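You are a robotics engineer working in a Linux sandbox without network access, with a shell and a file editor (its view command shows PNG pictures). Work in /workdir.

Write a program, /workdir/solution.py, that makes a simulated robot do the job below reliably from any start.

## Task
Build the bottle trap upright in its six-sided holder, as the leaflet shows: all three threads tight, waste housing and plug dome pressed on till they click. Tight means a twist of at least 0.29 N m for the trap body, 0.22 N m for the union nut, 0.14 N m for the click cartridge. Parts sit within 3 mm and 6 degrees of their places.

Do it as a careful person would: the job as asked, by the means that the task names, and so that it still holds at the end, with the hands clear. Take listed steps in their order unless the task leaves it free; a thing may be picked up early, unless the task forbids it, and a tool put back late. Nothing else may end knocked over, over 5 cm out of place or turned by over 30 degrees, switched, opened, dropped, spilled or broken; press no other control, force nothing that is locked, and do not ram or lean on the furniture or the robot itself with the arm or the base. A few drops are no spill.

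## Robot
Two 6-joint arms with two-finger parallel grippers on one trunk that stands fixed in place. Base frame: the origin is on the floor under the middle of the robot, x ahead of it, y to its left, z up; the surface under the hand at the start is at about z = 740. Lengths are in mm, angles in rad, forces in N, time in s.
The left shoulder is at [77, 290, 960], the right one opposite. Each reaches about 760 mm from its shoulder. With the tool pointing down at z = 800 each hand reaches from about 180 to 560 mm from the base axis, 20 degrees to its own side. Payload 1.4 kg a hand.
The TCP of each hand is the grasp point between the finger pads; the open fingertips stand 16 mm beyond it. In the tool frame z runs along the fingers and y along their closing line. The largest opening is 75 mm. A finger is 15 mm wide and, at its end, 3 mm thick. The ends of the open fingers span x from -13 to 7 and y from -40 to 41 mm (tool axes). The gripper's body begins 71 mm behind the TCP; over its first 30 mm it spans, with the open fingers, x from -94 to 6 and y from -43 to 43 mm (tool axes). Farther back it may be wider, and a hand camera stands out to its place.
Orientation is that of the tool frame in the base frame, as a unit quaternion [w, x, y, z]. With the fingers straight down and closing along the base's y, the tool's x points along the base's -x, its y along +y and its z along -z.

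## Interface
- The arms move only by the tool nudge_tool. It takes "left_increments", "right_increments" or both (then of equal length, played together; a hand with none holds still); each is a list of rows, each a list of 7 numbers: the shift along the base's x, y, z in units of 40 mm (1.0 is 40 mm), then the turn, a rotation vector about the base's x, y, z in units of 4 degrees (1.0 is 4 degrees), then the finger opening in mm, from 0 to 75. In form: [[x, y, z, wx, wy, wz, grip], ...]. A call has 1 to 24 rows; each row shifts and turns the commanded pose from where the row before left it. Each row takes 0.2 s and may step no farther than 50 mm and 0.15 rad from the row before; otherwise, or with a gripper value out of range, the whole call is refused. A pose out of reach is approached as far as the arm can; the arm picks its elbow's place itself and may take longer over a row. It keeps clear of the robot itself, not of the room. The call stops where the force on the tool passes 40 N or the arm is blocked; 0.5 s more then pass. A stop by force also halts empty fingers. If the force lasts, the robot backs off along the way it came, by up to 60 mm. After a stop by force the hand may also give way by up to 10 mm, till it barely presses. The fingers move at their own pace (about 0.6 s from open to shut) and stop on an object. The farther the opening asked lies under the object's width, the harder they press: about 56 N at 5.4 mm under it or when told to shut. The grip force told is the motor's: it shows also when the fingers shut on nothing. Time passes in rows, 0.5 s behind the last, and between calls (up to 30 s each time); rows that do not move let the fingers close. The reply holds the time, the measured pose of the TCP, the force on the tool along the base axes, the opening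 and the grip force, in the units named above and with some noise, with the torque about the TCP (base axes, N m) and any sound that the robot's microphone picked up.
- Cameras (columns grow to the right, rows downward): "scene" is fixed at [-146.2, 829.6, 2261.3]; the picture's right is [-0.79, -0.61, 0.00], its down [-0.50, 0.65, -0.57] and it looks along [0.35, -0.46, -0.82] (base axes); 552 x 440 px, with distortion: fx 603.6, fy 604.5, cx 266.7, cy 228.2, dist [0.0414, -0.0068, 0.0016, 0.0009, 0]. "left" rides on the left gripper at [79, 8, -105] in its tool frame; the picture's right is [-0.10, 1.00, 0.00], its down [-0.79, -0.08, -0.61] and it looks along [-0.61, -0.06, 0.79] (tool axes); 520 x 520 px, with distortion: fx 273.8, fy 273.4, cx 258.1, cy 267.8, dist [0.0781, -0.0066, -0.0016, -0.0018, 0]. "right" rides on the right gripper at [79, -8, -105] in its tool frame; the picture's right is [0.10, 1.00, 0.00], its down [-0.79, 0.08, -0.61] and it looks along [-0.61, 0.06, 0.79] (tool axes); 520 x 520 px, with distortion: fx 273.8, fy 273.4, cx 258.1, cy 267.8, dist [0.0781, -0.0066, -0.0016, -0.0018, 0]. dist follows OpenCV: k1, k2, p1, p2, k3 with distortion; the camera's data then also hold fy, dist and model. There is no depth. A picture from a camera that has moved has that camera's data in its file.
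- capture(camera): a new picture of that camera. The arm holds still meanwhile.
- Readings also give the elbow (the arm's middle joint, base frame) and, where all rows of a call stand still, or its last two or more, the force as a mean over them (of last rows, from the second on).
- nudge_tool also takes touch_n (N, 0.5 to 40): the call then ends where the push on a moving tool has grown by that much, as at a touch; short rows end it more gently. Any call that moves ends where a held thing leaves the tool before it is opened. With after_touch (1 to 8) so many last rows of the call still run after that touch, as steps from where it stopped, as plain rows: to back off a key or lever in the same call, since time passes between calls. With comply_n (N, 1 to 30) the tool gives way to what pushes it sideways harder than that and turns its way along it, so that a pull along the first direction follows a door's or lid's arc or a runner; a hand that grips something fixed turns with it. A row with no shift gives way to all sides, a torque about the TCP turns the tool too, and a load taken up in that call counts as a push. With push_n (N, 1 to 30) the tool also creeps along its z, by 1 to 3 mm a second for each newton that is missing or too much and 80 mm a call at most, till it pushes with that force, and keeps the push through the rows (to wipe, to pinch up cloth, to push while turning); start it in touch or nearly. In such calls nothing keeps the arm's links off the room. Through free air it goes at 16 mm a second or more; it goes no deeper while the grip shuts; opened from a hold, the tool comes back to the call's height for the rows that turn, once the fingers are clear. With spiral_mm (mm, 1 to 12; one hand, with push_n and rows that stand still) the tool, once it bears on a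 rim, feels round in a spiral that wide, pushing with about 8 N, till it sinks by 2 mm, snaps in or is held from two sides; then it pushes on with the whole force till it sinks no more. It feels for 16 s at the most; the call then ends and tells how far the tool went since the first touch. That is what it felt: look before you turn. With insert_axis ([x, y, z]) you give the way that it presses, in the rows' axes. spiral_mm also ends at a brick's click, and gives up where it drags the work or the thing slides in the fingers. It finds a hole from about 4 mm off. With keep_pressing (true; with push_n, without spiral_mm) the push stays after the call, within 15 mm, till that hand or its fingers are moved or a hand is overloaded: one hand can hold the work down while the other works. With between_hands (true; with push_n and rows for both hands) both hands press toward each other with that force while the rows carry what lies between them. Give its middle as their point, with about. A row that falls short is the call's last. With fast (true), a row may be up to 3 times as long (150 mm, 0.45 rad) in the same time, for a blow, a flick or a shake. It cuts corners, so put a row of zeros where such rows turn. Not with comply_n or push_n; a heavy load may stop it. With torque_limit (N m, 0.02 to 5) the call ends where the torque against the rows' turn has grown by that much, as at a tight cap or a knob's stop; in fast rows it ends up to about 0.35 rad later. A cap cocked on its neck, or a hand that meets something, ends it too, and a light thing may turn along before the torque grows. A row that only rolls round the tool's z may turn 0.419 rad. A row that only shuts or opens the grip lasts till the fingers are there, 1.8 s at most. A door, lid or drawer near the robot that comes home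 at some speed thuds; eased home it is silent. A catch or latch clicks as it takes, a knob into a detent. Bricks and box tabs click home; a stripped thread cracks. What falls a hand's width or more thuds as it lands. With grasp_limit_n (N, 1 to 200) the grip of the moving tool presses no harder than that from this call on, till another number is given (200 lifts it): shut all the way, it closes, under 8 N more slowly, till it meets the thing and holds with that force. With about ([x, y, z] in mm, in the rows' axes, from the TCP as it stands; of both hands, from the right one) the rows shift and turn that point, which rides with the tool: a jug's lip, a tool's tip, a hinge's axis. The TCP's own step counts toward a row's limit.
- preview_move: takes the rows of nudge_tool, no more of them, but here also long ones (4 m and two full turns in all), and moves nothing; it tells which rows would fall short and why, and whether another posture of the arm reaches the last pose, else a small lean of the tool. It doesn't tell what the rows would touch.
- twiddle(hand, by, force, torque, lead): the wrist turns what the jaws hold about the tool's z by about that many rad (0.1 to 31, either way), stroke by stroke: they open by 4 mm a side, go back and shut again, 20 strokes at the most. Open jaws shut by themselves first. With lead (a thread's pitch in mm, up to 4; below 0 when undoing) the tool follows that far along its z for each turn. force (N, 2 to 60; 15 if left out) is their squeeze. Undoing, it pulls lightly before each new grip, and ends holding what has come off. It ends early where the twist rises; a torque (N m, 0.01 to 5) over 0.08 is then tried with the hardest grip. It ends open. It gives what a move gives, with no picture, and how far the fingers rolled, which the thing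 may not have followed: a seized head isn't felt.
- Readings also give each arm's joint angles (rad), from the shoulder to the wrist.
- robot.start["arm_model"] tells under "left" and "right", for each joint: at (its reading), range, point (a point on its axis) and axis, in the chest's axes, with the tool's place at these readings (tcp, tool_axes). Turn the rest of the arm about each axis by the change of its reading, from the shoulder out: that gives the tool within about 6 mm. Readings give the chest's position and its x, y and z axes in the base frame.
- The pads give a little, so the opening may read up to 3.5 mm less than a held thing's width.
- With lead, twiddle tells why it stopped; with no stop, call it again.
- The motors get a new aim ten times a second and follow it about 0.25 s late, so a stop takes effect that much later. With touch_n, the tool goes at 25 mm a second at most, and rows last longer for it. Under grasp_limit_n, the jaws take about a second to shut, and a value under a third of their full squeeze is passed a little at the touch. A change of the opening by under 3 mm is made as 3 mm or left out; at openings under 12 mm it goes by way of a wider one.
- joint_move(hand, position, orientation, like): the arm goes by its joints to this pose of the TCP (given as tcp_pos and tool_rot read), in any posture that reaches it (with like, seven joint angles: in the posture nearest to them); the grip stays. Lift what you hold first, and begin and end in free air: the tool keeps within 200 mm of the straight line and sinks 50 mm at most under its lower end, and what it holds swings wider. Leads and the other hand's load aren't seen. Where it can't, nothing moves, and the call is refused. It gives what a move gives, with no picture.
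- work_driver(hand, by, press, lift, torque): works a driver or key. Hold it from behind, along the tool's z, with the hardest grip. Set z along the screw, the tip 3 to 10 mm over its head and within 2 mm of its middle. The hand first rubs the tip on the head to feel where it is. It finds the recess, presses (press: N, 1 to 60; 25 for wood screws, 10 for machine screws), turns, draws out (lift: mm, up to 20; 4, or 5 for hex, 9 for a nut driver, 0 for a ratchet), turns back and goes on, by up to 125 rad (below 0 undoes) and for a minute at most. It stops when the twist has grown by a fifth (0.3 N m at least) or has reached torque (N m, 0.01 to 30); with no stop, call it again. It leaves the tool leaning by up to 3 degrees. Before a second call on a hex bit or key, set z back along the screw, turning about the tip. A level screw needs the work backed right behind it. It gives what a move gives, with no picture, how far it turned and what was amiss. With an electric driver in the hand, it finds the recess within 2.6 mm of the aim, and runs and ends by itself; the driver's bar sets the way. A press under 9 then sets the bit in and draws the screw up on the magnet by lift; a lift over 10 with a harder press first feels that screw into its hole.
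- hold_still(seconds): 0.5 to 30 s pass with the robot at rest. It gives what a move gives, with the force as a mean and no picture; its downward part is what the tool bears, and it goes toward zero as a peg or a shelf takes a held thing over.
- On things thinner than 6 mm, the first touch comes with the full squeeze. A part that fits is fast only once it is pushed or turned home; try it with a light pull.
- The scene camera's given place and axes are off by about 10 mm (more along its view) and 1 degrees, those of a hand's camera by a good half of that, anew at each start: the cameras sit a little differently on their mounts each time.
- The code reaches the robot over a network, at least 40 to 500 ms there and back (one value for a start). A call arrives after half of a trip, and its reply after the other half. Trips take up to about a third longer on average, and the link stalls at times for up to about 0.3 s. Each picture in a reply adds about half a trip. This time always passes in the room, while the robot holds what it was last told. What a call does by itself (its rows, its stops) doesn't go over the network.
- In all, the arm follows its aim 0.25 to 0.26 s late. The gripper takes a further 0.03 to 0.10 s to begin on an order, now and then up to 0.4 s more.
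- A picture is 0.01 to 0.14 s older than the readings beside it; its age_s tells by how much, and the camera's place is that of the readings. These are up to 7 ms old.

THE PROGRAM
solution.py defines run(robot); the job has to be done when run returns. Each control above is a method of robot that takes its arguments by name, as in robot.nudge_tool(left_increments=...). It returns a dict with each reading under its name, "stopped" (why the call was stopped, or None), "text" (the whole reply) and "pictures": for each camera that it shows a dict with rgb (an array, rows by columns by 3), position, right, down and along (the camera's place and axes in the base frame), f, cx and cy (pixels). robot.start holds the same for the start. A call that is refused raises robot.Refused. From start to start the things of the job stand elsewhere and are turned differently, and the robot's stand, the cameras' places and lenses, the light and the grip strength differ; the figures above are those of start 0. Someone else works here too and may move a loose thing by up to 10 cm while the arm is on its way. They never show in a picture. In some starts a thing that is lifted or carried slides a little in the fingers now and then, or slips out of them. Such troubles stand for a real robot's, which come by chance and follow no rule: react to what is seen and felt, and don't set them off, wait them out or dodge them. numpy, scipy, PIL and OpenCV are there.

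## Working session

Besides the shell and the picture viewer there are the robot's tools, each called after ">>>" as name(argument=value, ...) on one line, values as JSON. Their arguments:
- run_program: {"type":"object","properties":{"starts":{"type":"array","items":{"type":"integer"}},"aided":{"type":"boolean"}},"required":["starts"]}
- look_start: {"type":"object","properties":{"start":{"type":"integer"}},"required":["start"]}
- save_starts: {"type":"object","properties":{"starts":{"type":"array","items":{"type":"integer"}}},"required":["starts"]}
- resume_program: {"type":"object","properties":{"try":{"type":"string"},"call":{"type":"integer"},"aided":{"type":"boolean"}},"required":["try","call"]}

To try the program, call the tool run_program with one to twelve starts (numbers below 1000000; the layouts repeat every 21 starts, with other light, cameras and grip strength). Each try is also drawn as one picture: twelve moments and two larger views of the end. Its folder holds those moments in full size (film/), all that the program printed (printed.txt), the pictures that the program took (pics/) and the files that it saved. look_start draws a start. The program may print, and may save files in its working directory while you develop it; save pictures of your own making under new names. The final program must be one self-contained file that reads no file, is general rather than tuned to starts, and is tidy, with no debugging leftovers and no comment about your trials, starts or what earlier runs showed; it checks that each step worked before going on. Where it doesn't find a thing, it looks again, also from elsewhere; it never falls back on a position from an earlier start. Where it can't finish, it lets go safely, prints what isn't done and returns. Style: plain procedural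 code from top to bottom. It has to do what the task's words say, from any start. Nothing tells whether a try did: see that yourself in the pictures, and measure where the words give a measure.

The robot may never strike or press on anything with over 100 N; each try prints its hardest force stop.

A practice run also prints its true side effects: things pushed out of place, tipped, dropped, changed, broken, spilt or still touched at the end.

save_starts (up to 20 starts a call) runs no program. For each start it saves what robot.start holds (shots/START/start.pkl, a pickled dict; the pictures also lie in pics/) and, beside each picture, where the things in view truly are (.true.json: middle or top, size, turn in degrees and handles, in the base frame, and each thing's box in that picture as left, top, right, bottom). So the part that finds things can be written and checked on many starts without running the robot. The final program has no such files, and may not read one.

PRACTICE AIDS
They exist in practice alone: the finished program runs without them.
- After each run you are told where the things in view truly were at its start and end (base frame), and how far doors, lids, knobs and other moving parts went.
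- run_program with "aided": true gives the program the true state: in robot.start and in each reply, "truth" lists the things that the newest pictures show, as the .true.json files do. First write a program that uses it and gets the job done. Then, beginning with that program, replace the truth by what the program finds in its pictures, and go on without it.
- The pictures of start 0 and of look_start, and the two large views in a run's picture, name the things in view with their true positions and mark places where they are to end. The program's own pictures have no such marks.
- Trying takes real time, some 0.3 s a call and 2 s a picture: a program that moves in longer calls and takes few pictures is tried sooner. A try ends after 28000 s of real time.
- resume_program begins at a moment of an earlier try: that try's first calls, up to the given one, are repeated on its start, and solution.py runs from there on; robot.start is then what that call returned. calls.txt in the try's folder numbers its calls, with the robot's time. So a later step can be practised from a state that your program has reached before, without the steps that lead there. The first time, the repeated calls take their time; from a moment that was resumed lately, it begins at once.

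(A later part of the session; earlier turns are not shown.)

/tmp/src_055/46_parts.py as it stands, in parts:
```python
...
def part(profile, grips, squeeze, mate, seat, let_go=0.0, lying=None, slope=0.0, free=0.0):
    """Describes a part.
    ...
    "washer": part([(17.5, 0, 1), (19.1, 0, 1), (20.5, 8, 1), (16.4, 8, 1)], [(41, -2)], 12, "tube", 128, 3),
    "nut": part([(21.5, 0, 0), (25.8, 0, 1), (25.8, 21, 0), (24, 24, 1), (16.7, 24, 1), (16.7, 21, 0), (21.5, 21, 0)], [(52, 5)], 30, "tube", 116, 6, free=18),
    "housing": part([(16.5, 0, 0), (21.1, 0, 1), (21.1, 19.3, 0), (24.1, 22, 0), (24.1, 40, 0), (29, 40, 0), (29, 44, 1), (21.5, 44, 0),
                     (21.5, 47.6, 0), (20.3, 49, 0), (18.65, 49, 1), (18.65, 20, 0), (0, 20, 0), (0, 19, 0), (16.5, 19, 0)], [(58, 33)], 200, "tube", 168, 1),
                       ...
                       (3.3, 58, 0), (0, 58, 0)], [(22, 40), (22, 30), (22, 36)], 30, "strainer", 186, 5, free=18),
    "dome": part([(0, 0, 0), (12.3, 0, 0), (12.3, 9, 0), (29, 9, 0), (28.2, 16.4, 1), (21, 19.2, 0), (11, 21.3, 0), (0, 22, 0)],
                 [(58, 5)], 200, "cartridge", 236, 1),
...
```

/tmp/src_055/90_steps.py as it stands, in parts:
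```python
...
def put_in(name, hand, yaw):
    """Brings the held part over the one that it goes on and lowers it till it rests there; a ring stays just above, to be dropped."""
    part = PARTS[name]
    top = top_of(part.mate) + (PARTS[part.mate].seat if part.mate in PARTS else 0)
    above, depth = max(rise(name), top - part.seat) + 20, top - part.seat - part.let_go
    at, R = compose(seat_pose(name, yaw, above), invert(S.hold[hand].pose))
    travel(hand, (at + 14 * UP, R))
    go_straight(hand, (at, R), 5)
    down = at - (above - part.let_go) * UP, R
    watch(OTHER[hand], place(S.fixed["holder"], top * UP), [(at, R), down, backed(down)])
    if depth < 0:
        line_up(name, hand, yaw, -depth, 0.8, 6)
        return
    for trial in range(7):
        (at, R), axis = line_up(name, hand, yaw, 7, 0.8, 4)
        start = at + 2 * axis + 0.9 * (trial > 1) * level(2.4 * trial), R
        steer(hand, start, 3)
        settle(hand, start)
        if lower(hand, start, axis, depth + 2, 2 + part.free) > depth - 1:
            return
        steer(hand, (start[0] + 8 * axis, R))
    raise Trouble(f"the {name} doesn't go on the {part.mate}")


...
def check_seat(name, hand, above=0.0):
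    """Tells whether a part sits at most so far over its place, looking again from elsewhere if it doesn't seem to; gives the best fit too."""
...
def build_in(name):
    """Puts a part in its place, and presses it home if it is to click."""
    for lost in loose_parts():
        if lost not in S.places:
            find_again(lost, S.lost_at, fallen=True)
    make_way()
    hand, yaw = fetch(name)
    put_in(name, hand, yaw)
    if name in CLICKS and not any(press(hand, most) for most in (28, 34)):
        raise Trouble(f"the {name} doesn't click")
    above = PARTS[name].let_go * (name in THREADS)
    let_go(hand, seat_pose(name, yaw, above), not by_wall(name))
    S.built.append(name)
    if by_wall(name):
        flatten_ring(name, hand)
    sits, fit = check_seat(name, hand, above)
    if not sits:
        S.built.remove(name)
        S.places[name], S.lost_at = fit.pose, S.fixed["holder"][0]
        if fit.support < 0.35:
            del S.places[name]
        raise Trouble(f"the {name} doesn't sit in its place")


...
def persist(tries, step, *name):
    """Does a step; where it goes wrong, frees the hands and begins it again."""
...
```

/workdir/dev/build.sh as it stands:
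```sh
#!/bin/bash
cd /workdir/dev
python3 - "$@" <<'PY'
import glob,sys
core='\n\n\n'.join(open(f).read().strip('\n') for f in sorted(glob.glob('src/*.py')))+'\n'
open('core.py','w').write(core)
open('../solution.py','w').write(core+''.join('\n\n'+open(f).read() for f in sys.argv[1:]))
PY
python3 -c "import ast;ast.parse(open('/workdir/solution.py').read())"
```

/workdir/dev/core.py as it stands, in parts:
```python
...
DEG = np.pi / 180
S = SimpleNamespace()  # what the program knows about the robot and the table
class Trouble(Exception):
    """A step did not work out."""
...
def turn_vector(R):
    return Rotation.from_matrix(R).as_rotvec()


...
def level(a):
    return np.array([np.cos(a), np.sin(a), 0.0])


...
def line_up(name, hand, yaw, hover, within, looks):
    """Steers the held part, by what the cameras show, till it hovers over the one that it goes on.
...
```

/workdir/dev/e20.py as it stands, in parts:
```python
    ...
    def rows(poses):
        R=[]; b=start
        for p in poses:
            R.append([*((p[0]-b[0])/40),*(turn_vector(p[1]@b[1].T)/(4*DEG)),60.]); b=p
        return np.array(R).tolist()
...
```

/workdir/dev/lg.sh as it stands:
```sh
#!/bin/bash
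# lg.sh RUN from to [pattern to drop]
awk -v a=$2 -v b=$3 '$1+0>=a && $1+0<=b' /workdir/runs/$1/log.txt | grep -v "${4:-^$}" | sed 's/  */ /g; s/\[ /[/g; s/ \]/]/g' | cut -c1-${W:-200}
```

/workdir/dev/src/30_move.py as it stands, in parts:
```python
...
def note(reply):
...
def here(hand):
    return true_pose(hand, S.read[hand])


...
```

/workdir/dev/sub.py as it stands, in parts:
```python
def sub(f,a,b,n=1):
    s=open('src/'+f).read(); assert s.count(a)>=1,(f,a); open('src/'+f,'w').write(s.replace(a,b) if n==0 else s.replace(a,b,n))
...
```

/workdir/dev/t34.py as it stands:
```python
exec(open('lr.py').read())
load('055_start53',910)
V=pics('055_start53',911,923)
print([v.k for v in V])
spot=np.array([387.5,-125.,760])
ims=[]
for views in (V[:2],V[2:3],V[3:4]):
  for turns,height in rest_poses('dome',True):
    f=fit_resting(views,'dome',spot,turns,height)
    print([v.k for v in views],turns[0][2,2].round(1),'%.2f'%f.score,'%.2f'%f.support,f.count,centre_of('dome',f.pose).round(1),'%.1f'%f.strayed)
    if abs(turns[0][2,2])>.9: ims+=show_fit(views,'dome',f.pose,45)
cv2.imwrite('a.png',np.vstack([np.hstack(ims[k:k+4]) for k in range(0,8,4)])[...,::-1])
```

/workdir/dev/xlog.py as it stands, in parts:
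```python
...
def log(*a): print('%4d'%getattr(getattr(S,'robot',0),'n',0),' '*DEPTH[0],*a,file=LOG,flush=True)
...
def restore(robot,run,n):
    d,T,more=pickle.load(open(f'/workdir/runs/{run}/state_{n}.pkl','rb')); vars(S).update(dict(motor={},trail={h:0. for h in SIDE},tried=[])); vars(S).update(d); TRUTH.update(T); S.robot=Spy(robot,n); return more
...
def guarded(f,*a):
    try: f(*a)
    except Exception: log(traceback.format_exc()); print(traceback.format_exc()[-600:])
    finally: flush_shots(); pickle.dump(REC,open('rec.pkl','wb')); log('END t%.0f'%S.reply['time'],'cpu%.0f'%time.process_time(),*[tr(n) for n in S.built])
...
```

View /workdir/dev/a.png

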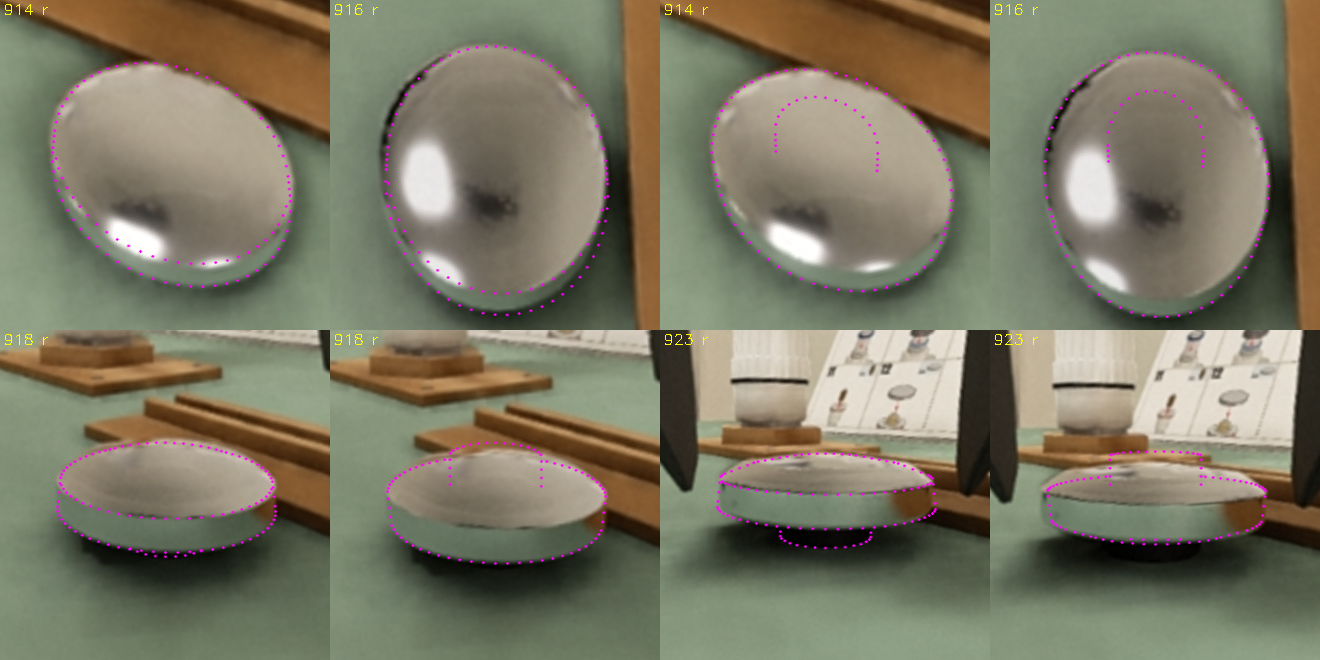

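```bash
cd /workdir/dev && export OMP_NUM_THREADS=1; cat sub.py; cat > /tmp/e.py <<'E'
exec(open('sub.py').read())
sub('46_parts.py','[(0, 0, 0), (12.3, 0, 0), (12.3, 9, 0), (29, 9, 0), (28.2','[(0, 0, 0), (12.3, 0, 1), (12.3, 9, 1), (29, 9, 1), (28.2')
sub('46_parts.py','"nut": part([(21.5, 0, 0),','"nut": part([(21.5, 0, 1),')
sub('46_parts.py','"housing": part([(16.5, 0, 0),','"housing": part([(16.5, 0, 1),')
sub('90_steps.py','line_up(name, hand, yaw, 7, 0.8, 4)','line_up(name, hand, yaw, 4, 0.8, 5)')
sub('90_steps.py','0.9 * (trial > 1) * level(2.4 * trial)','(0.4 + 0.2 * trial) * (trial > 1) * level(2.4 * trial)')
E
python3 /tmp/e.py; cat > r1.py <<'E'
def main(robot):
    more=restore(robot,'055_start58',112)
    put_in(*more['args'])
def run(robot): guarded(main,robot)
E
./build.sh xlog.py r1.py; python3 t34.py; grep -n "=====.*cartridge" ../runs/055_start{72,46,49}/log.txt
```

```text
def sub(f,a,b,n=1):
    s=open('src/'+f).read(); assert s.count(a)>=1,(f,a); open('src/'+f,'w').write(s.replace(a,b) if n==0 else s.replace(a,b,n))
def refn(f,name,new):
    """replace a top-level function"""
    import re
    s=open('src/'+f).read(); m=re.search(r'^def %s\(.*?(?=^\S|\Z)'%name,s[:],re.S|re.M)
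    i=s.index('def %s('%name); j=i+4
    m=re.search(r'\n\n\n(?=\S)',s[i:]); j=i+m.start() if m else len(s.rstrip('\n'))
    open('src/'+f,'w').write(s[:i]+new.strip('\n')+s[j:])
[914, 916, 918, 923]
[914, 916] 1.0 0.58 0.58 150 [ 389.1 -126.8  751.6] 0.3
[914, 916] -1.0 0.51 0.50 212 [ 388.2 -127.1  755.1] 4.5
[914, 916] 0.0 0.21 0.21 165 [ 393.9 -126.9  767.9] 1.7
[918] 1.0 0.58 0.60 84 [ 388.7 -126.9  752.1] 0.4
[918] -1.0 0.42 0.42 105 [ 389.1 -126.3  754.9] 3.8
[918] 0.0 0.26 0.26 73 [ 391.7 -131.5  768.5] 1.3
[923] 1.0 0.66 0.66 84 [ 386.  -130.   752.9] 1.6
[923] -1.0 0.45 0.47 97 [ 389.3 -125.8  755.4] 5.1
[923] 0.0 0.21 0.25 50 [ 390.2 -134.2  769. ] 1.9
../runs/055_start72/log.txt:4:  87   ===== shift_part cartridge t159 cpu68
../runs/055_start72/log.txt:345: 748  ===== build_in cartridge t1168 cpu137
../runs/055_start72/log.txt:352: 762   ===== put_in cartridge right t1192 cpu140
../runs/055_start72/log.txt:439: 908   ===== check_seat cartridge right t1348 cpu159
../runs/055_start72/log.txt:444: 910  ===== tighten cartridge t1348 cpu159
../runs/055_start72/log.txt:497:1027   ===== check_seat cartridge left t1622 cpu163
../runs/055_start46/log.txt:332: 725  ===== build_in cartridge t972 cpu132
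../runs/055_start46/log.txt:334: 725   ===== shift_part cartridge t972 cpu133
../runs/055_start46/log.txt:350: 784   ===== put_in cartridge right t1044 cpu140
../runs/055_start46/log.txt:399: 871   ===== check_seat cartridge right t1123 cpu151
../runs/055_start46/log.txt:404: 873  ===== tighten cartridge t1123 cpu151
../runs/055_start46/log.txt:451: 992   ===== check_seat cartridge left t1385 cpu155
../runs/055_start49/log.txt:355: 718  ===== build_in cartridge t1085 cpu136
../runs/055_start49/log.txt:357: 718   ===== shift_part cartridge t1085 cpu137
../runs/055_start49/log.txt:363: 722   ===== shift_part cartridge t1099 cpu140
../runs/055_start49/log.txt:378: 776   ===== put_in cartridge right t1166 cpu146
../runs/055_start49/log.txt:398: 832   ===== check_seat cartridge right t1230 cpu150
../runs/055_start49/log.txt:403: 834  ===== tighten cartridge t1230 cpu151
../runs/055_start49/log.txt:466: 965   ===== check_seat cartridge left t1518 cpu154
```

>>> resume_program(try="055_start58", call=112, aided=true)

```text
start 58: the program ran to its end; ended at 284 s after 25 calls; force stops 0; side effects: bt cup is still touched; picture: runs/057_start58/film.png
truly, at the start (base frame, mm): trap cup middle [665.0, 25.0, 769.0], turned -127.0 degrees; cup seal middle [352.0, -305.0, 756.0], turned -135.0 degrees; dip tube middle [467.0, -5.0, 790.0], turned 70.0 degrees; cone washer middle [305.0, -353.0, 758.0], turned -134.0 degrees; basin gasket middle [531.0, -613.0, 744.0], turned -116.0 degrees; trap body middle [475.0, -131.0, 766.0], turned 95.0 degrees; union nut middle [650.0, -86.0, 752.0], turned 148.0 degrees; waste housing middle [659.0, -201.0, 764.0], turned -102.0 degrees; click cartridge middle [434.0, -478.0, 751.0], turned 21.0 degrees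; plug dome middle [448.0, -371.0, 751.0], turned 103.0 degrees
truly, at the end (base frame, mm): trap cup middle [510.0, -226.0, 777.0], turned -135.0 degrees; cup seal middle [352.0, -305.0, 756.0], turned -135.0 degrees; dip tube middle [467.0, -5.0, 790.0], turned 70.0 degrees; cone washer middle [305.0, -353.0, 758.0], turned -134.0 degrees; basin gasket middle [531.0, -613.0, 744.0], turned -116.0 degrees; waste strainer middle [101.0, -471.0, 751.0], turned 129.0 degrees; trap body middle [475.0, -131.0, 766.0], turned 95.0 degrees; union nut middle [650.0, -86.0, 752.0], turned 148.0 degrees; waste housing middle [659.0, -201.0, 764.0], turned -102.0 degrees; click cartridge middle [434.0, -478.0, 751.0], turned 21.0 degrees; plug dome middle [448.0, -371.0, 751.0], turned 103.0 degrees; leaflet middle [796.0, -327.0, 873.0], turned -130.0 degrees
```

```bash
cd /workdir/dev && W=170 ./lg.sh 057_start58 0 2000 'see holder'; W=170 ./lg.sh 055_start72 762 850 'see strainer' | head -48
```

```text
 112 ===== put_in cup right t247 cpu0
 115 watch left [515. 42. 874.]
 117 reg r [-2. 0.7 1.4] 0.56/109
 117 reg l [-3.3 -1.2 3.1] 0.44/165
 117 see cup 0.65(0.60)/265 moved [-1.4 -0.7 0.5] at [-5.2 -0.2 39.4] lean [0.3 -0.4] T[cup [504.0, -226.0] yaw -135.0 tilt 0 z [780.0, 838.0]]
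 122 reg r [-2.1 1. 1.4] 0.49/105
 122 reg l [-3.2 -1. 3.] 0.43/148
 122 see cup 0.64(0.59)/278 moved [-0.2 0.3 -0.3] at [-0.2 0.6 28.] lean [0.4 -0.2] T[cup [509.0, -226.0] yaw -135.0 tilt 0 z [769.0, 827.0]]
 125 reg r [-1.1 0.9 1.1] 0.49/104
 125 reg l [-3.2 -0.9 3.] 0.44/145
 125 see cup 0.65(0.58)/278 moved [-0.3 -0.7 0.2] at [-0.2 -0.4 23.3] lean [0.4 -0.3] T[cup [509.0, -226.0] yaw -135.0 tilt 0 z [764.0, 822.0]]
 137 lowered 14.8 of 13.0 at [503.6 -226.6 781.8] lag [1.5 -0.4 -2.1] F [-8.2, -2.3, 11.0] T [0.05, 0.17, 0.01] gap 55.2
 137 END t284 cpu4
 762 held cartridge 0.41/86 [1.3 0.2 -2.9] [0. 0.1 -0.1] gap 20.5 T[cartridge [280.0, -35.0] yaw 145.0 tilt 90 z [783.0, 810.0]]
 762 taken True gap 20.5
 762 ===== put_in cartridge right t1192 cpu140
 766 watch left [488. 196. 1003.]
 768 reg r [-3.1 -1.5 0.5] 0.46/165
 768 reg l [-3.3 -1.1 0.9] 0.58/278
 768 see cartridge 0.61(0.59)/135 moved [-3.7 -1.6 0.3] at [-5.5 -2.3 243.3] lean [1.9 0.4] T[cartridge [514.0, 98.0] yaw -152.0 tilt 2 z [983.0, 1042.0]]
 772 reg r [-0.6 3.4 0.1] 0.52/117
 772 reg l [-3.3 -1.2 0.9] 0.58/278
 772 see cartridge 0.59(0.52)/135 moved [-0.9 1.2 -1.1] at [-0.5 1.1 230.] lean [0.2 -0.1] T[cartridge [519.0, 101.0] yaw -152.0 tilt 1 z [971.0, 1030.0]]
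 775 reg r [-0.7 3.5 0.1] 0.52/118
 775 reg l [-3.4 -1.2 0.8] 0.58/274
 775 see cartridge 0.61(0.50)/134 moved [-0.1 -0.1 -0.1] at [0.3 0.2 229.9] lean [0.2 -0.4] T[cartridge [520.0, 100.0] yaw -152.0 tilt 1 z [971.0, 1029.0]]
 778 reg r [-0.8 3.5 -0.1] 0.52/112
 778 reg l [-3.4 -1.4 0.8] 0.58/273
 778 see cartridge 0.59(0.48)/133 moved [-0.2 -0. 0.3] at [0.5 -0.7 229.1] lean [-0. -0.1] T[cartridge [520.0, 99.0] yaw -152.0 tilt 1 z [970.0, 1029.0]]
 788 lowered 22.8 of 34.0 at [522.8 94.8 993.1] lag [-2.7 -1.7 -4.7] F [-3.1, -2.9, 1.9] T [0.01, 0.03, -0.02] gap 20.5
 791 reg r [-3.2 -1.3 0.] 0.51/122
 791 reg l [-3.6 -1.4 0.8] 0.57/274
 791 see cartridge 0.68(0.67)/136 moved [3.1 3.5 0.8] at [1.4 -3.3 226.8] lean [0.7 0.9] T[cartridge [521.0, 98.0] yaw -152.0 tilt 0 z [967.0, 1025.0]]
 795 reg r [-3. -2.4 0.8] 0.47/129
 795 reg l [-3.5 -1.5 0.8] 0.57/273
 795 see cartridge 0.70(0.68)/136 moved [0.2 -0.6 0.4] at [-0.2 -0.4 232.7] lean [-0. -0.4] T[cartridge [519.0, 100.0] yaw -152.0 tilt 1 z [972.0, 1031.0]]
 799 reg r [0.7 3.3 -0.] 0.52/126
 799 reg l [-3.5 -1.4 0.8] 0.59/274
 799 see cartridge 0.48(0.35)/139 moved [-0.5 1. -0.2] at [-0.1 1.4 231.1] lean [0.1 0.1] T[cartridge [519.0, 101.0] yaw -152.0 tilt 1 z [971.0, 1029.0]]
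 804 reg r [-0.6 4. 0.1] 0.54/113
 804 reg l [-3.6 -1.5 0.7] 0.59/274
 804 see cartridge 0.61(0.51)/136 moved [-0.4 1. -0.9] at [0.2 1.4 228.4] lean [-0. -0.1] T[cartridge [520.0, 101.0] yaw -152.0 tilt 1 z [969.0, 1028.0]]
 817 lowered 23.0 of 34.0 at [519.7 94.6 993.] lag [-1.8 -1.1 -2.2] F [-0.9, 0.2, 0.8] T [-0.03, 0.05, 0.01] gap 20.5
 820 reg r [-2.9 -2.1 0.2] 0.52/125
 820 reg l [-3.6 -1.6 0.8] 0.58/273
 820 see cartridge 0.71(0.68)/136 moved [3.9 3.8 1.2] at [1.4 -1.8 229.8] lean [0.1 0.2] T[cartridge [520.0, 99.0] yaw -152.0 tilt 1 z [970.0, 1028.0]]
 825 reg r [-0.4 3.3 -0.2] 0.51/131
 825 reg l [-3.5 -1.5 0.9] 0.59/273
 825 see cartridge 0.49(0.34)/134 moved [-1. 1.1 -0.6] at [-1.3 0.8 231.7] lean [0.3 0.3] T[cartridge [518.0, 101.0] yaw -152.0 tilt 1 z [971.0, 1029.0]]
 830 reg r [-0.7 3.7 0.] 0.57/113
 830 reg l [-3.6 -1.6 0.8] 0.59/273
 830 see cartridge 0.62(0.55)/138 moved [-0.9 0.8 -0.5] at [-0.7 0.9 228.9] lean [0.1 0.2] T[cartridge [519.0, 101.0] yaw -152.0 tilt 1 z [970.0, 1028.0]]
 833 reg r [-1.1 3.7 -0.1] 0.48/98
 833 reg l [-3.7 -1.6 0.8] 0.59/273
 833 see cartridge 0.61(0.51)/136 moved [-0.2 0.2 -0.4] at [0.3 -0.1 228.5] lean [-0.4 -0.1] T[cartridge [520.0, 99.0] yaw -152.0 tilt 2 z [969.0, 1028.0]]
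 844 lowered 22.9 of 34.0 at [521. 94.3 993.3] lag [-2.5 -1.7 -4.9] F [2.1, 0.3, 1.8] T [-0.06, 0.07, 0.06] gap 20.1
 847 reg r [-1.9 -3.3 0.1] 0.48/102
 847 reg l [-3.7 -1.7 0.8] 0.57/273
 847 see cartridge 0.71(0.68)/134 moved [2.8 3.7 0.5] at [0.5 -4.9 226.5] lean [0.3 0.4] T[cartridge [520.0, 96.0] yaw -152.0 tilt 0 z [967.0, 1025.0]]
```

```bash
cd /workdir/dev && export OMP_NUM_THREADS=1; cat > /tmp/e.py <<'E'
exec(open('sub.py').read())
sub('90_steps.py','    sits, fit = check_seat(name, hand, above)\n','    sits, fit = check_seat(name, hand, above + 2.5 * (name == "strainer"))  # the cartridge will draw the strainer down\n')
E
python3 /tmp/e.py; cat > xdrop.py <<'E'
ARMED=[None]; DROPPED=set(); RNG=[None]; PDROP=0.65
_put_in0,_send0=put_in,send
def put_in(name,hand,yaw):
    if RNG[0] is None: RNG[0]=np.random.default_rng(int(1000*sum(S.robot.start['left_tcp_pos'])))
    if name not in DROPPED:
        DROPPED.add(name); ARMED[0]=name if RNG[0].random()<PDROP else None
    return _put_in0(name,hand,yaw)
def send(hand,path,*a,**k):
    if ARMED[0] and hand in S.hold and len(path)>=4:
        ARMED[0]=None; n=int(RNG[0].integers(1,max(2,min(int(len(path)*0.7),16)))); rows=[]
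        for i,pose in enumerate(path[:n+3]):
            b=S.command[hand]; rows.append([*((pose[0]-b[0])/40),*(turn_vector(pose[1]@b[1].T)/(4*DEG)),0. if i<=n else 75.]); S.command[hand]=pose
        note(S.robot.nudge_tool(**{hand+'_increments':np.array(rows).tolist()}))
        S.lost_at,S.grip[hand]=here(hand)[0],75.0
        log('DROPPED',S.hold[hand].name,n,len(path),S.lost_at.round())
        raise Trouble(f"the {S.hold.pop(hand).name} was dropped")
    return _send0(hand,path,*a,**k)
E
cat > r1.py <<'E'
def main(robot):
    global PDROP
    PDROP=1
    more=restore(robot,'055_start72',748)
    S.robot.start['left_tcp_pos']=[1,2,3]
    persist(6,build_in,'cartridge')
def run(robot): guarded(main,robot)
E
./build.sh xlog.py xdrop.py r1.py
```

```text
(no output)
```

>>> resume_program(try="055_start72", call=748, aided=true)

```text
start 72: the simulator could not run this start; take another
```

```bash
cd /workdir/dev && ls ../runs | tail -3; sed -i "s/'055_start72',748/'055_start46',725/" r1.py; ./build.sh xlog.py xdrop.py r1.py
```

```text
055_start83
056_start60
057_start58
```

>>> resume_program(try="055_start46", call=725, aided=true)

```text
start 46: the program ran to its end; ended at 1172 s after 167 calls; force stops 0; side effects: none; picture: runs/059_start46/film.png
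truly, at the start (base frame, mm): trap cup middle [582.0, 220.0, 769.0], turned -92.0 degrees; cup seal middle [465.0, -67.0, 756.0], turned -90.0 degrees; dip tube middle [535.0, 350.0, 790.0], turned 80.0 degrees; cone washer middle [461.0, -156.0, 758.0], turned -90.0 degrees; basin gasket middle [565.0, -330.0, 744.0], turned -114.0 degrees; waste strainer middle [386.0, 62.0, 751.0], turned -11.0 degrees; trap body middle [376.0, 333.0, 766.0], turned -132.0 degrees; union nut middle [645.0, 116.0, 752.0], turned 27.0 degrees; waste housing middle [482.0, 446.0, 764.0], turned -172.0 degrees; click cartridge middle [638.0, -213.0, 751.0], turned 82.0 degrees; plug dome middle [599.0, -86.0, 751.0], turned -59.0 degrees
truly, at the end (base frame, mm): trap cup middle [520.0, 100.0, 777.0], turned -93.0 degrees; dip tube middle [521.0, 100.0, 874.0], turned 52.0 degrees; basin gasket middle [520.0, 100.0, 956.0], turned -87.0 degrees; waste strainer middle [521.0, 99.0, 952.0], turned -6.0 degrees; trap body middle [527.0, 105.0, 832.0], turned 40.0 degrees; union nut middle [520.0, 100.0, 868.0], turned 58.0 degrees; waste housing middle [521.0, 100.0, 933.0], turned 147.0 degrees; click cartridge middle [521.0, 100.0, 960.0], turned -124.0 degrees; plug dome middle [599.0, -86.0, 751.0], turned -59.0 degrees; leaflet middle [814.0, 61.0, 873.0], turned -91.0 degrees
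the cartridge was dropped: trying again
```

```bash
cd /workdir/dev && ./sm.sh 059_start46; ./build.sh xlog.py xdrop.py; cp -r src /tmp/src_060
```

```text
059_start46 | 725 CARTRIDGE mv:cartridge l8 TR@781 | 781 CARTRIDGE FIND@781 mv:cartridge l8 L s.62 | END 892 cpu32
```

>>> run_program(starts=[84,85,86,87,88,89,90,91,92,93,94,95], aided=true)

```text
start 84: the program ran to its end; ended at 490 s after 204 calls; force stops 0; side effects: none; picture: runs/060_start84/film.png
truly, at the start (base frame, mm): trap cup middle [625.0, -140.0, 769.0], turned -100.0 degrees; cup seal middle [465.0, -167.0, 756.0], turned -90.0 degrees; dip tube middle [521.0, 242.0, 790.0], turned -168.0 degrees; cone washer middle [465.0, -246.0, 758.0], turned -94.0 degrees; basin gasket middle [527.0, -456.0, 744.0], turned 50.0 degrees; waste strainer middle [648.0, -352.0, 751.0], turned -124.0 degrees; trap body middle [323.0, 280.0, 766.0], turned -175.0 degrees; union nut middle [422.0, -81.0, 752.0], turned -147.0 degrees; waste housing middle [505.0, 324.0, 764.0], turned 59.0 degrees; click cartridge middle [747.0, -283.0, 751.0], turned 42.0 degrees; plug dome middle [298.0, -276.0, 751.0], turned -166.0 degrees
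truly, at the end (base frame, mm): trap cup middle [532.0, -55.0, 784.0], turned -41.0 degrees; cup seal middle [465.0, -167.0, 756.0], turned -90.0 degrees; dip tube middle [521.0, 242.0, 790.0], turned -168.0 degrees; cone washer middle [465.0, -246.0, 758.0], turned -94.0 degrees; basin gasket middle [527.0, -456.0, 744.0], turned 50.0 degrees; waste strainer middle [648.0, -352.0, 751.0], turned -124.0 degrees; trap body middle [323.0, 280.0, 766.0], turned -175.0 degrees; union nut middle [422.0, -81.0, 752.0], turned -147.0 degrees; waste housing middle [505.0, 324.0, 764.0], turned 59.0 degrees; click cartridge middle [747.0, -283.0, 751.0], turned 42.0 degrees; plug dome middle [298.0, -276.0, 751.0], turned -166.0 degrees
the cup was dropped: trying again
the cup isn't to be found: trying again
the cup isn't to be found: trying again
the cup is out of reach: trying again
the cup is out of reach: trying again
Stopped, as the cup is out of reach. Not done: cup, seal, body, tube, washer, nut, housing, gasket, strainer, cartridge, dome

start 85: the program ran to its end; ended at 2311 s after 1552 calls; force stops 25, the hardest at 56 N; side effects: none; picture: runs/060_start85/film.png
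truly, at the start (base frame, mm): trap cup middle [553.0, 189.0, 769.0], turned -149.0 degrees; cup seal middle [465.0, -167.0, 756.0], turned -90.0 degrees; cone washer middle [469.0, -237.0, 758.0], turned -91.0 degrees; basin gasket middle [352.0, -49.0, 744.0], turned 95.0 degrees; waste strainer middle [397.0, 38.0, 751.0], turned -173.0 degrees; trap body middle [317.0, 142.0, 766.0], turned 79.0 degrees; union nut middle [507.0, 373.0, 752.0], turned 146.0 degrees; waste housing middle [463.0, 271.0, 764.0], turned -91.0 degrees; click cartridge middle [644.0, -232.0, 751.0], turned 151.0 degrees; plug dome middle [672.0, -415.0, 751.0], turned 20.0 degrees
truly, at the end (base frame, mm): trap cup middle [520.0, 1.0, 777.0], turned -150.0 degrees; dip tube middle [519.0, 0.0, 874.0], turned 126.0 degrees; basin gasket middle [520.0, 1.0, 956.0], turned 134.0 degrees; waste strainer middle [519.0, 0.0, 952.0], turned -147.0 degrees; trap body middle [526.0, -6.0, 832.0], turned -48.0 degrees; union nut middle [520.0, 1.0, 868.0], turned 96.0 degrees; waste housing middle [519.0, 0.0, 933.0], turned -173.0 degrees; click cartridge middle [519.0, 0.0, 955.0], turned 67.0 degrees; plug dome middle [519.0, 0.0, 987.0], turned 65.0 degrees
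the cup was dropped: trying again
the body was dropped: trying again
the tube was dropped: trying again
the washer was dropped: trying again
the housing was dropped: trying again
the gasket was dropped: trying again
the gasket doesn't show over the housing: trying again
the strainer was dropped: trying again
the cartridge was dropped: trying again
the dome was dropped: trying again
The trap is built.

start 86: the program ran to its end; ended at 1854 s after 1459 calls; force stops 27, the hardest at 51 N; side effects: none; picture: runs/060_start86/film.png
truly, at the start (base frame, mm): trap cup middle [345.0, 480.0, 769.0], turned 66.0 degrees; cup seal middle [460.0, -67.0, 756.0], turned -90.0 degrees; dip tube middle [500.0, 250.0, 790.0], turned -41.0 degrees; cone washer middle [465.0, -135.0, 758.0], turned -90.0 degrees; basin gasket middle [271.0, -179.0, 744.0], turned 97.0 degrees; waste strainer middle [773.0, -229.0, 751.0], turned -117.0 degrees; trap body middle [365.0, 134.0, 766.0], turned -43.0 degrees; union nut middle [499.0, 351.0, 752.0], turned 89.0 degrees; waste housing middle [709.0, 383.0, 764.0], turned -10.0 degrees; click cartridge middle [545.0, -31.0, 751.0], turned -23.0 degrees; plug dome middle [347.0, -50.0, 751.0], turned -135.0 degrees
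truly, at the end (base frame, mm): trap cup middle [520.0, 100.0, 777.0], turned 32.0 degrees; cup seal middle [520.0, 101.0, 794.0], turned 3.0 degrees; dip tube middle [519.0, 101.0, 874.0], turned -130.0 degrees; basin gasket middle [271.0, -179.0, 744.0], turned 97.0 degrees; waste strainer middle [773.0, -229.0, 751.0], turned -117.0 degrees; trap body middle [512.0, 97.0, 832.0], turned -161.0 degrees; union nut middle [520.0, 100.0, 868.0], turned 56.0 degrees; waste housing middle [602.0, 228.0, 764.0], turned -22.0 degrees; click cartridge middle [545.0, -31.0, 751.0], turned -23.0 degrees; plug dome middle [346.0, -50.0, 751.0], turned -136.0 degrees
the seal was dropped: trying again
the body was dropped: trying again
the tube was dropped: trying again
the washer was dropped: trying again
the nut was dropped: trying again
the housing was dropped: trying again
the housing doesn't click: trying again
the housing doesn't click: trying again
the housing doesn't click: trying again
the housing doesn't click: trying again
Stopped, as the housing doesn't click. Not done: housing, gasket, strainer, cartridge, dome

start 87: the program ran to its end; ended at 696 s after 447 calls; force stops 0; side effects: none; picture: runs/060_start87/film.png
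truly, at the start (base frame, mm): trap cup middle [386.0, -95.0, 769.0], turned 112.0 degrees; cup seal middle [356.0, -299.0, 756.0], turned -138.0 degrees; dip tube middle [588.0, -27.0, 790.0], turned 158.0 degrees; cone washer middle [304.0, -354.0, 758.0], turned -135.0 degrees; basin gasket middle [626.0, -97.0, 744.0], turned -161.0 degrees; waste strainer middle [438.0, -432.0, 751.0], turned 71.0 degrees; trap body middle [686.0, -160.0, 766.0], turned -142.0 degrees; union nut middle [402.0, -204.0, 752.0], turned -18.0 degrees; waste housing middle [711.0, -22.0, 764.0], turned 124.0 degrees; click cartridge middle [501.0, -279.0, 759.0], turned -12.0 degrees; plug dome middle [382.0, -580.0, 751.0], turned 154.0 degrees
truly, at the end (base frame, mm): trap cup middle [509.0, -226.0, 777.0], turned 162.0 degrees; cup seal middle [509.0, -226.0, 794.0], turned -177.0 degrees; dip tube middle [468.0, -98.0, 756.0], turned 81.0 degrees; cone washer middle [304.0, -354.0, 758.0], turned -135.0 degrees; basin gasket middle [626.0, -97.0, 744.0], turned -161.0 degrees; waste strainer middle [438.0, -432.0, 751.0], turned 71.0 degrees; trap body middle [511.0, -218.0, 832.0], turned 79.0 degrees; union nut middle [397.0, -210.0, 752.0], turned -22.0 degrees; waste housing middle [711.0, -22.0, 764.0], turned 124.0 degrees; click cartridge middle [282.0, 41.0, 751.0], turned -131.0 degrees; plug dome middle [382.0, -580.0, 751.0], turned 154.0 degrees
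the cup was dropped: trying again
the cup slipped out of the fingers: trying again
the tube was dropped: trying again
the tube is out of reach: trying again
the tube is out of reach: trying again
the tube is out of reach: trying again
the tube is out of reach: trying again
Stopped, as the tube is out of reach. Not done: tube, washer, nut, housing, gasket, strainer, cartridge, dome

start 88: the program ran to its end; ended at 949 s after 515 calls; force stops 0; side effects: none; picture: runs/060_start88/film.png
truly, at the start (base frame, mm): trap cup middle [582.0, 220.0, 769.0], turned -92.0 degrees; cup seal middle [465.0, -67.0, 756.0], turned -90.0 degrees; dip tube middle [535.0, 350.0, 790.0], turned 80.0 degrees; cone washer middle [461.0, -156.0, 758.0], turned -90.0 degrees; basin gasket middle [565.0, -330.0, 744.0], turned -114.0 degrees; waste strainer middle [386.0, 62.0, 751.0], turned -11.0 degrees; trap body middle [376.0, 333.0, 766.0], turned -132.0 degrees; union nut middle [645.0, 116.0, 752.0], turned 27.0 degrees; waste housing middle [482.0, 446.0, 764.0], turned -172.0 degrees; click cartridge middle [638.0, -213.0, 751.0], turned 82.0 degrees; plug dome middle [599.0, -86.0, 751.0], turned -59.0 degrees
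truly, at the end (base frame, mm): trap cup middle [520.0, 100.0, 777.0], turned -93.0 degrees; cup seal middle [520.0, 99.0, 794.0], turned 77.0 degrees; dip tube middle [520.0, 100.0, 874.0], turned 23.0 degrees; cone washer middle [499.0, -116.0, 750.0], turned -83.0 degrees; basin gasket middle [565.0, -330.0, 744.0], turned -114.0 degrees; waste strainer middle [386.0, 62.0, 751.0], turned -11.0 degrees; trap body middle [516.0, 108.0, 832.0], turned 116.0 degrees; union nut middle [645.0, 116.0, 752.0], turned 27.0 degrees; waste housing middle [482.0, 446.0, 764.0], turned -172.0 degrees; click cartridge middle [638.0, -213.0, 751.0], turned 82.0 degrees; plug dome middle [599.0, -86.0, 751.0], turned -59.0 degrees
the cup was dropped: trying again
the seal was dropped: trying again
the body was dropped: trying again
the tube was dropped: trying again
the washer was dropped: trying again
the washer is out of reach: trying again
the washer is out of reach: trying again
the washer is out of reach: trying again
the washer is out of reach: trying again
Stopped, as the washer is out of reach. Not done: washer, nut, housing, gasket, strainer, cartridge, dome

start 89: the program ran to its end; ended at 284 s after 163 calls; force stops 0; side effects: none; picture: runs/060_start89/film.png
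truly, at the start (base frame, mm): trap cup middle [475.0, -46.0, 769.0], turned -173.0 degrees; cup seal middle [465.0, -467.0, 756.0], turned -90.0 degrees; dip tube middle [613.0, 56.0, 790.0], turned 111.0 degrees; cone washer middle [461.0, -548.0, 758.0], turned -91.0 degrees; basin gasket middle [496.0, -399.0, 744.0], turned -138.0 degrees; waste strainer middle [606.0, -340.0, 751.0], turned -37.0 degrees; trap body middle [349.0, -246.0, 766.0], turned -126.0 degrees; union nut middle [368.0, -114.0, 752.0], turned -121.0 degrees; waste housing middle [614.0, -137.0, 764.0], turned -87.0 degrees; click cartridge middle [352.0, -328.0, 751.0], turned 168.0 degrees; plug dome middle [600.0, -479.0, 751.0], turned 100.0 degrees
truly, at the end (base frame, mm): 
the cup was dropped: trying again
the cup is out of reach: trying again
the cup is out of reach: trying again
the cup is out of reach: trying again
the cup is out of reach: trying again
Stopped, as the cup is out of reach. Not done: cup, seal, body, tube, washer, nut, housing, gasket, strainer, cartridge, dome

start 90: the program ran to its end; ended at 1056 s after 661 calls; force stops 0; side effects: none; picture: runs/060_start90/film.png
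truly, at the start (base frame, mm): trap cup middle [423.0, 323.0, 769.0], turned 143.0 degrees; cup seal middle [465.0, -217.0, 756.0], turned -90.0 degrees; dip tube middle [541.0, 202.0, 790.0], turned -17.0 degrees; cone washer middle [465.0, -285.0, 758.0], turned -90.0 degrees; basin gasket middle [306.0, -375.0, 744.0], turned -24.0 degrees; waste strainer middle [486.0, -496.0, 751.0], turned 85.0 degrees; trap body middle [622.0, 280.0, 766.0], turned -111.0 degrees; union nut middle [398.0, -103.0, 752.0], turned -11.0 degrees; waste housing middle [501.0, 125.0, 764.0], turned 10.0 degrees; click cartridge middle [552.0, -179.0, 751.0], turned 142.0 degrees; plug dome middle [656.0, -409.0, 751.0], turned 177.0 degrees
truly, at the end (base frame, mm): trap cup middle [520.0, -50.0, 777.0], turned -33.0 degrees; cup seal middle [520.0, -51.0, 794.0], turned -56.0 degrees; dip tube middle [550.0, 126.0, 756.0], turned 149.0 degrees; cone washer middle [465.0, -285.0, 758.0], turned -90.0 degrees; basin gasket middle [306.0, -375.0, 744.0], turned -24.0 degrees; waste strainer middle [486.0, -496.0, 751.0], turned 85.0 degrees; trap body middle [527.0, -45.0, 832.0], turned 34.0 degrees; union nut middle [398.0, -103.0, 752.0], turned -11.0 degrees; waste housing middle [500.0, 126.0, 764.0], turned 10.0 degrees; click cartridge middle [564.0, -164.0, 751.0], turned 52.0 degrees; plug dome middle [656.0, -409.0, 751.0], turned 177.0 degrees
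the cup was dropped: trying again
the seal was dropped: trying again
the tube was dropped: trying again
the tube isn't to be found: trying again
the tube is out of reach: trying again
the tube is out of reach: trying again
the tube is out of reach: trying again
Stopped, as the tube is out of reach. Not done: tube, washer, nut, housing, gasket, strainer, cartridge, dome

start 91: the program ran to its end; ended at 2171 s after 1360 calls; force stops 6, the hardest at 47 N; side effects: none; picture: runs/060_start91/film.png
truly, at the start (base frame, mm): trap cup middle [608.0, 56.0, 769.0], turned -25.0 degrees; cup seal middle [465.0, -117.0, 756.0], turned -90.0 degrees; cone washer middle [465.0, -185.0, 758.0], turned -90.0 degrees; basin gasket middle [301.0, -336.0, 744.0], turned 102.0 degrees; waste strainer middle [310.0, -229.0, 751.0], turned 171.0 degrees; trap body middle [458.0, 217.0, 766.0], turned 78.0 degrees; union nut middle [655.0, 511.0, 752.0], turned -8.0 degrees; waste housing middle [401.0, 313.0, 764.0], turned -43.0 degrees; click cartridge middle [517.0, -238.0, 753.0], turned 35.0 degrees; plug dome middle [599.0, -217.0, 751.0], turned -65.0 degrees
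truly, at the end (base frame, mm): trap cup middle [520.0, 51.0, 777.0], turned -30.0 degrees; dip tube middle [519.0, 51.0, 874.0], turned 159.0 degrees; basin gasket middle [519.0, 50.0, 956.0], turned 106.0 degrees; waste strainer middle [520.0, 50.0, 952.0], turned -170.0 degrees; trap body middle [517.0, 42.0, 832.0], turned -108.0 degrees; union nut middle [520.0, 51.0, 868.0], turned -58.0 degrees; waste housing middle [519.0, 51.0, 933.0], turned -77.0 degrees; click cartridge middle [519.0, 51.0, 955.0], turned -31.0 degrees; plug dome middle [519.0, 51.0, 987.0], turned 114.0 degrees
the seal was dropped: trying again
the body was dropped: trying again
the washer was dropped: trying again
the nut was dropped: trying again
the gasket was dropped: trying again
the cartridge was dropped: trying again
the dome was dropped: trying again
The trap is built.

start 92: the program ran to its end; ended at 751 s after 472 calls; force stops 16, the hardest at 55 N; side effects: none; picture: runs/060_start92/film.png
truly, at the start (base frame, mm): trap cup middle [455.0, 152.0, 769.0], turned 176.0 degrees; cup seal middle [465.0, -267.0, 756.0], turned -90.0 degrees; dip tube middle [610.0, 33.0, 790.0], turned 149.0 degrees; cone washer middle [465.0, -335.0, 758.0], turned -90.0 degrees; basin gasket middle [626.0, -143.0, 744.0], turned 111.0 degrees; waste strainer middle [579.0, -257.0, 751.0], turned 128.0 degrees; trap body middle [329.0, 227.0, 766.0], turned -176.0 degrees; union nut middle [332.0, -91.0, 752.0], turned 150.0 degrees; waste housing middle [646.0, 179.0, 764.0], turned 34.0 degrees; click cartridge middle [341.0, -212.0, 751.0], turned 105.0 degrees; plug dome middle [376.0, -508.0, 751.0], turned 77.0 degrees
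truly, at the end (base frame, mm): trap cup middle [520.0, -100.0, 777.0], turned 147.0 degrees; cup seal middle [521.0, -99.0, 794.0], turned -3.0 degrees; dip tube middle [661.0, 45.0, 756.0], turned 133.0 degrees; cone washer middle [465.0, -335.0, 758.0], turned -90.0 degrees; basin gasket middle [626.0, -143.0, 744.0], turned 111.0 degrees; waste strainer middle [579.0, -257.0, 751.0], turned 128.0 degrees; trap body middle [528.0, -97.0, 832.0], turned 23.0 degrees; union nut middle [332.0, -91.0, 752.0], turned 150.0 degrees; waste housing middle [646.0, 179.0, 764.0], turned 34.0 degrees; click cartridge middle [341.0, -212.0, 751.0], turned 105.0 degrees; plug dome middle [376.0, -508.0, 751.0], turned 77.0 degrees
the seal was dropped: trying again
the tube was dropped: trying again
the tube is out of reach: trying again
the tube is out of reach: trying again
the tube is out of reach: trying again
the tube is out of reach: trying again
Stopped, as the tube is out of reach. Not done: tube, washer, nut, housing, gasket, strainer, cartridge, dome

start 93: the program ran to its end; ended at 1717 s after 1008 calls; force stops 15, the hardest at 62 N; side effects: none; picture: runs/060_start93/film.png
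truly, at the start (base frame, mm): trap cup middle [362.0, 163.0, 769.0], turned -175.0 degrees; cup seal middle [470.0, -62.0, 756.0], turned -95.0 degrees; dip tube middle [588.0, 248.0, 790.0], turned -116.0 degrees; cone washer middle [464.0, -142.0, 758.0], turned -94.0 degrees; basin gasket middle [703.0, -251.0, 744.0], turned -15.0 degrees; waste strainer middle [615.0, 162.0, 751.0], turned 172.0 degrees; trap body middle [498.0, 329.0, 766.0], turned 106.0 degrees; union nut middle [389.0, 471.0, 752.0], turned -122.0 degrees; waste housing middle [520.0, 455.0, 764.0], turned 14.0 degrees; click cartridge middle [509.0, 31.0, 759.0], turned 168.0 degrees; plug dome middle [619.0, -26.0, 751.0], turned -5.0 degrees
truly, at the end (base frame, mm): trap cup middle [520.0, 100.0, 777.0], turned -153.0 degrees; cup seal middle [519.0, 100.0, 794.0], turned -126.0 degrees; dip tube middle [520.0, 100.0, 874.0], turned -140.0 degrees; cone washer middle [521.0, 100.0, 872.0], turned -173.0 degrees; basin gasket middle [703.0, -251.0, 744.0], turned -15.0 degrees; waste strainer middle [615.0, 162.0, 751.0], turned 172.0 degrees; trap body middle [518.0, 92.0, 832.0], turned -104.0 degrees; union nut middle [471.0, 452.0, 752.0], turned -174.0 degrees; waste housing middle [521.0, 454.0, 764.0], turned 14.0 degrees; click cartridge middle [313.0, -236.0, 751.0], turned 169.0 degrees; plug dome middle [619.0, -26.0, 751.0], turned -5.0 degrees
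the cup was dropped: trying again
the seal was dropped: trying again
the body was dropped: trying again
the body slipped out of the fingers: trying again
the body slipped out of the fingers: trying again
the washer was dropped: trying again
the nut was dropped: trying again
the nut isn't to be found: trying again
the nut isn't to be found: trying again
the nut isn't to be found: trying again
the nut isn't to be found: trying again
Stopped, as the nut isn't to be found. Not done: nut, housing, gasket, strainer, cartridge, dome

start 94: the program ran to its end; ended at 1039 s after 1089 calls; force stops 0; side effects: none; picture: runs/060_start94/film.png
truly, at the start (base frame, mm): trap cup middle [409.0, 144.0, 769.0], turned 0.0 degrees; cup seal middle [465.0, -67.0, 756.0], turned -90.0 degrees; dip tube middle [450.0, 490.0, 790.0], turned 126.0 degrees; cone washer middle [464.0, -146.0, 758.0], turned -94.0 degrees; basin gasket middle [580.0, 222.0, 744.0], turned -67.0 degrees; waste strainer middle [304.0, -155.0, 751.0], turned -145.0 degrees; trap body middle [399.0, 356.0, 766.0], turned -52.0 degrees; union nut middle [480.0, 259.0, 752.0], turned -167.0 degrees; waste housing middle [516.0, 377.0, 764.0], turned 66.0 degrees; click cartridge middle [674.0, -302.0, 751.0], turned 10.0 degrees; plug dome middle [587.0, -36.0, 751.0], turned 156.0 degrees
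truly, at the end (base frame, mm): trap cup middle [520.0, 100.0, 787.0], turned -45.0 degrees; cup seal middle [465.0, -67.0, 756.0], turned -90.0 degrees; dip tube middle [450.0, 490.0, 790.0], turned 126.0 degrees; cone washer middle [464.0, -146.0, 758.0], turned -94.0 degrees; basin gasket middle [580.0, 222.0, 744.0], turned -67.0 degrees; waste strainer middle [304.0, -155.0, 751.0], turned -145.0 degrees; trap body middle [399.0, 356.0, 766.0], turned -52.0 degrees; union nut middle [480.0, 259.0, 752.0], turned -167.0 degrees; waste housing middle [516.0, 377.0, 764.0], turned 66.0 degrees; click cartridge middle [674.0, -302.0, 751.0], turned 10.0 degrees; plug dome middle [587.0, -36.0, 751.0], turned 156.0 degrees
the cup was dropped: trying again
the cup doesn't sit in its place: trying again
the cup doesn't go on the holder: trying again
the cup doesn't go on the holder: trying again
the cup doesn't go on the holder: trying again
Stopped, as the cup doesn't go on the holder. Not done: cup, seal, body, tube, washer, nut, housing, gasket, strainer, cartridge, dome

start 95: the program ran to its end; ended at 1195 s after 751 calls; force stops 0; side effects: none; picture: runs/060_start95/film.png
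truly, at the start (base frame, mm): trap cup middle [369.0, 216.0, 769.0], turned 171.0 degrees; cup seal middle [462.0, -67.0, 756.0], turned -90.0 degrees; dip tube middle [387.0, 143.0, 790.0], turned 171.0 degrees; cone washer middle [468.0, -145.0, 758.0], turned -87.0 degrees; basin gasket middle [622.0, 115.0, 744.0], turned -2.0 degrees; waste strainer middle [614.0, -210.0, 751.0], turned 157.0 degrees; trap body middle [478.0, 366.0, 766.0], turned -168.0 degrees; union nut middle [613.0, 220.0, 752.0], turned 40.0 degrees; waste housing middle [652.0, 376.0, 764.0], turned 123.0 degrees; click cartridge middle [342.0, -73.0, 751.0], turned 173.0 degrees; plug dome middle [478.0, -349.0, 751.0], turned -82.0 degrees
truly, at the end (base frame, mm): trap cup middle [520.0, 100.0, 777.0], turned 147.0 degrees; cup seal middle [520.0, 99.0, 794.0], turned -71.0 degrees; dip tube middle [520.0, 100.0, 874.0], turned 11.0 degrees; basin gasket middle [622.0, 115.0, 744.0], turned -2.0 degrees; waste strainer middle [614.0, -210.0, 751.0], turned 157.0 degrees; trap body middle [517.0, 92.0, 832.0], turned -108.0 degrees; union nut middle [520.0, 100.0, 868.0], turned -17.0 degrees; waste housing middle [783.0, 329.0, 764.0], turned 80.0 degrees; click cartridge middle [342.0, -73.0, 751.0], turned 173.0 degrees; plug dome middle [478.0, -349.0, 751.0], turned -82.0 degrees
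the cup was dropped: trying again
the seal was dropped: trying again
the body was dropped: trying again
the tube was dropped: trying again
the nut was dropped: trying again
the housing was dropped: trying again
the housing is out of reach: trying again
the housing is out of reach: trying again
the housing is out of reach: trying again
the housing is out of reach: trying again
Stopped, as the housing is out of reach. Not done: housing, gasket, strainer, cartridge, dome
```

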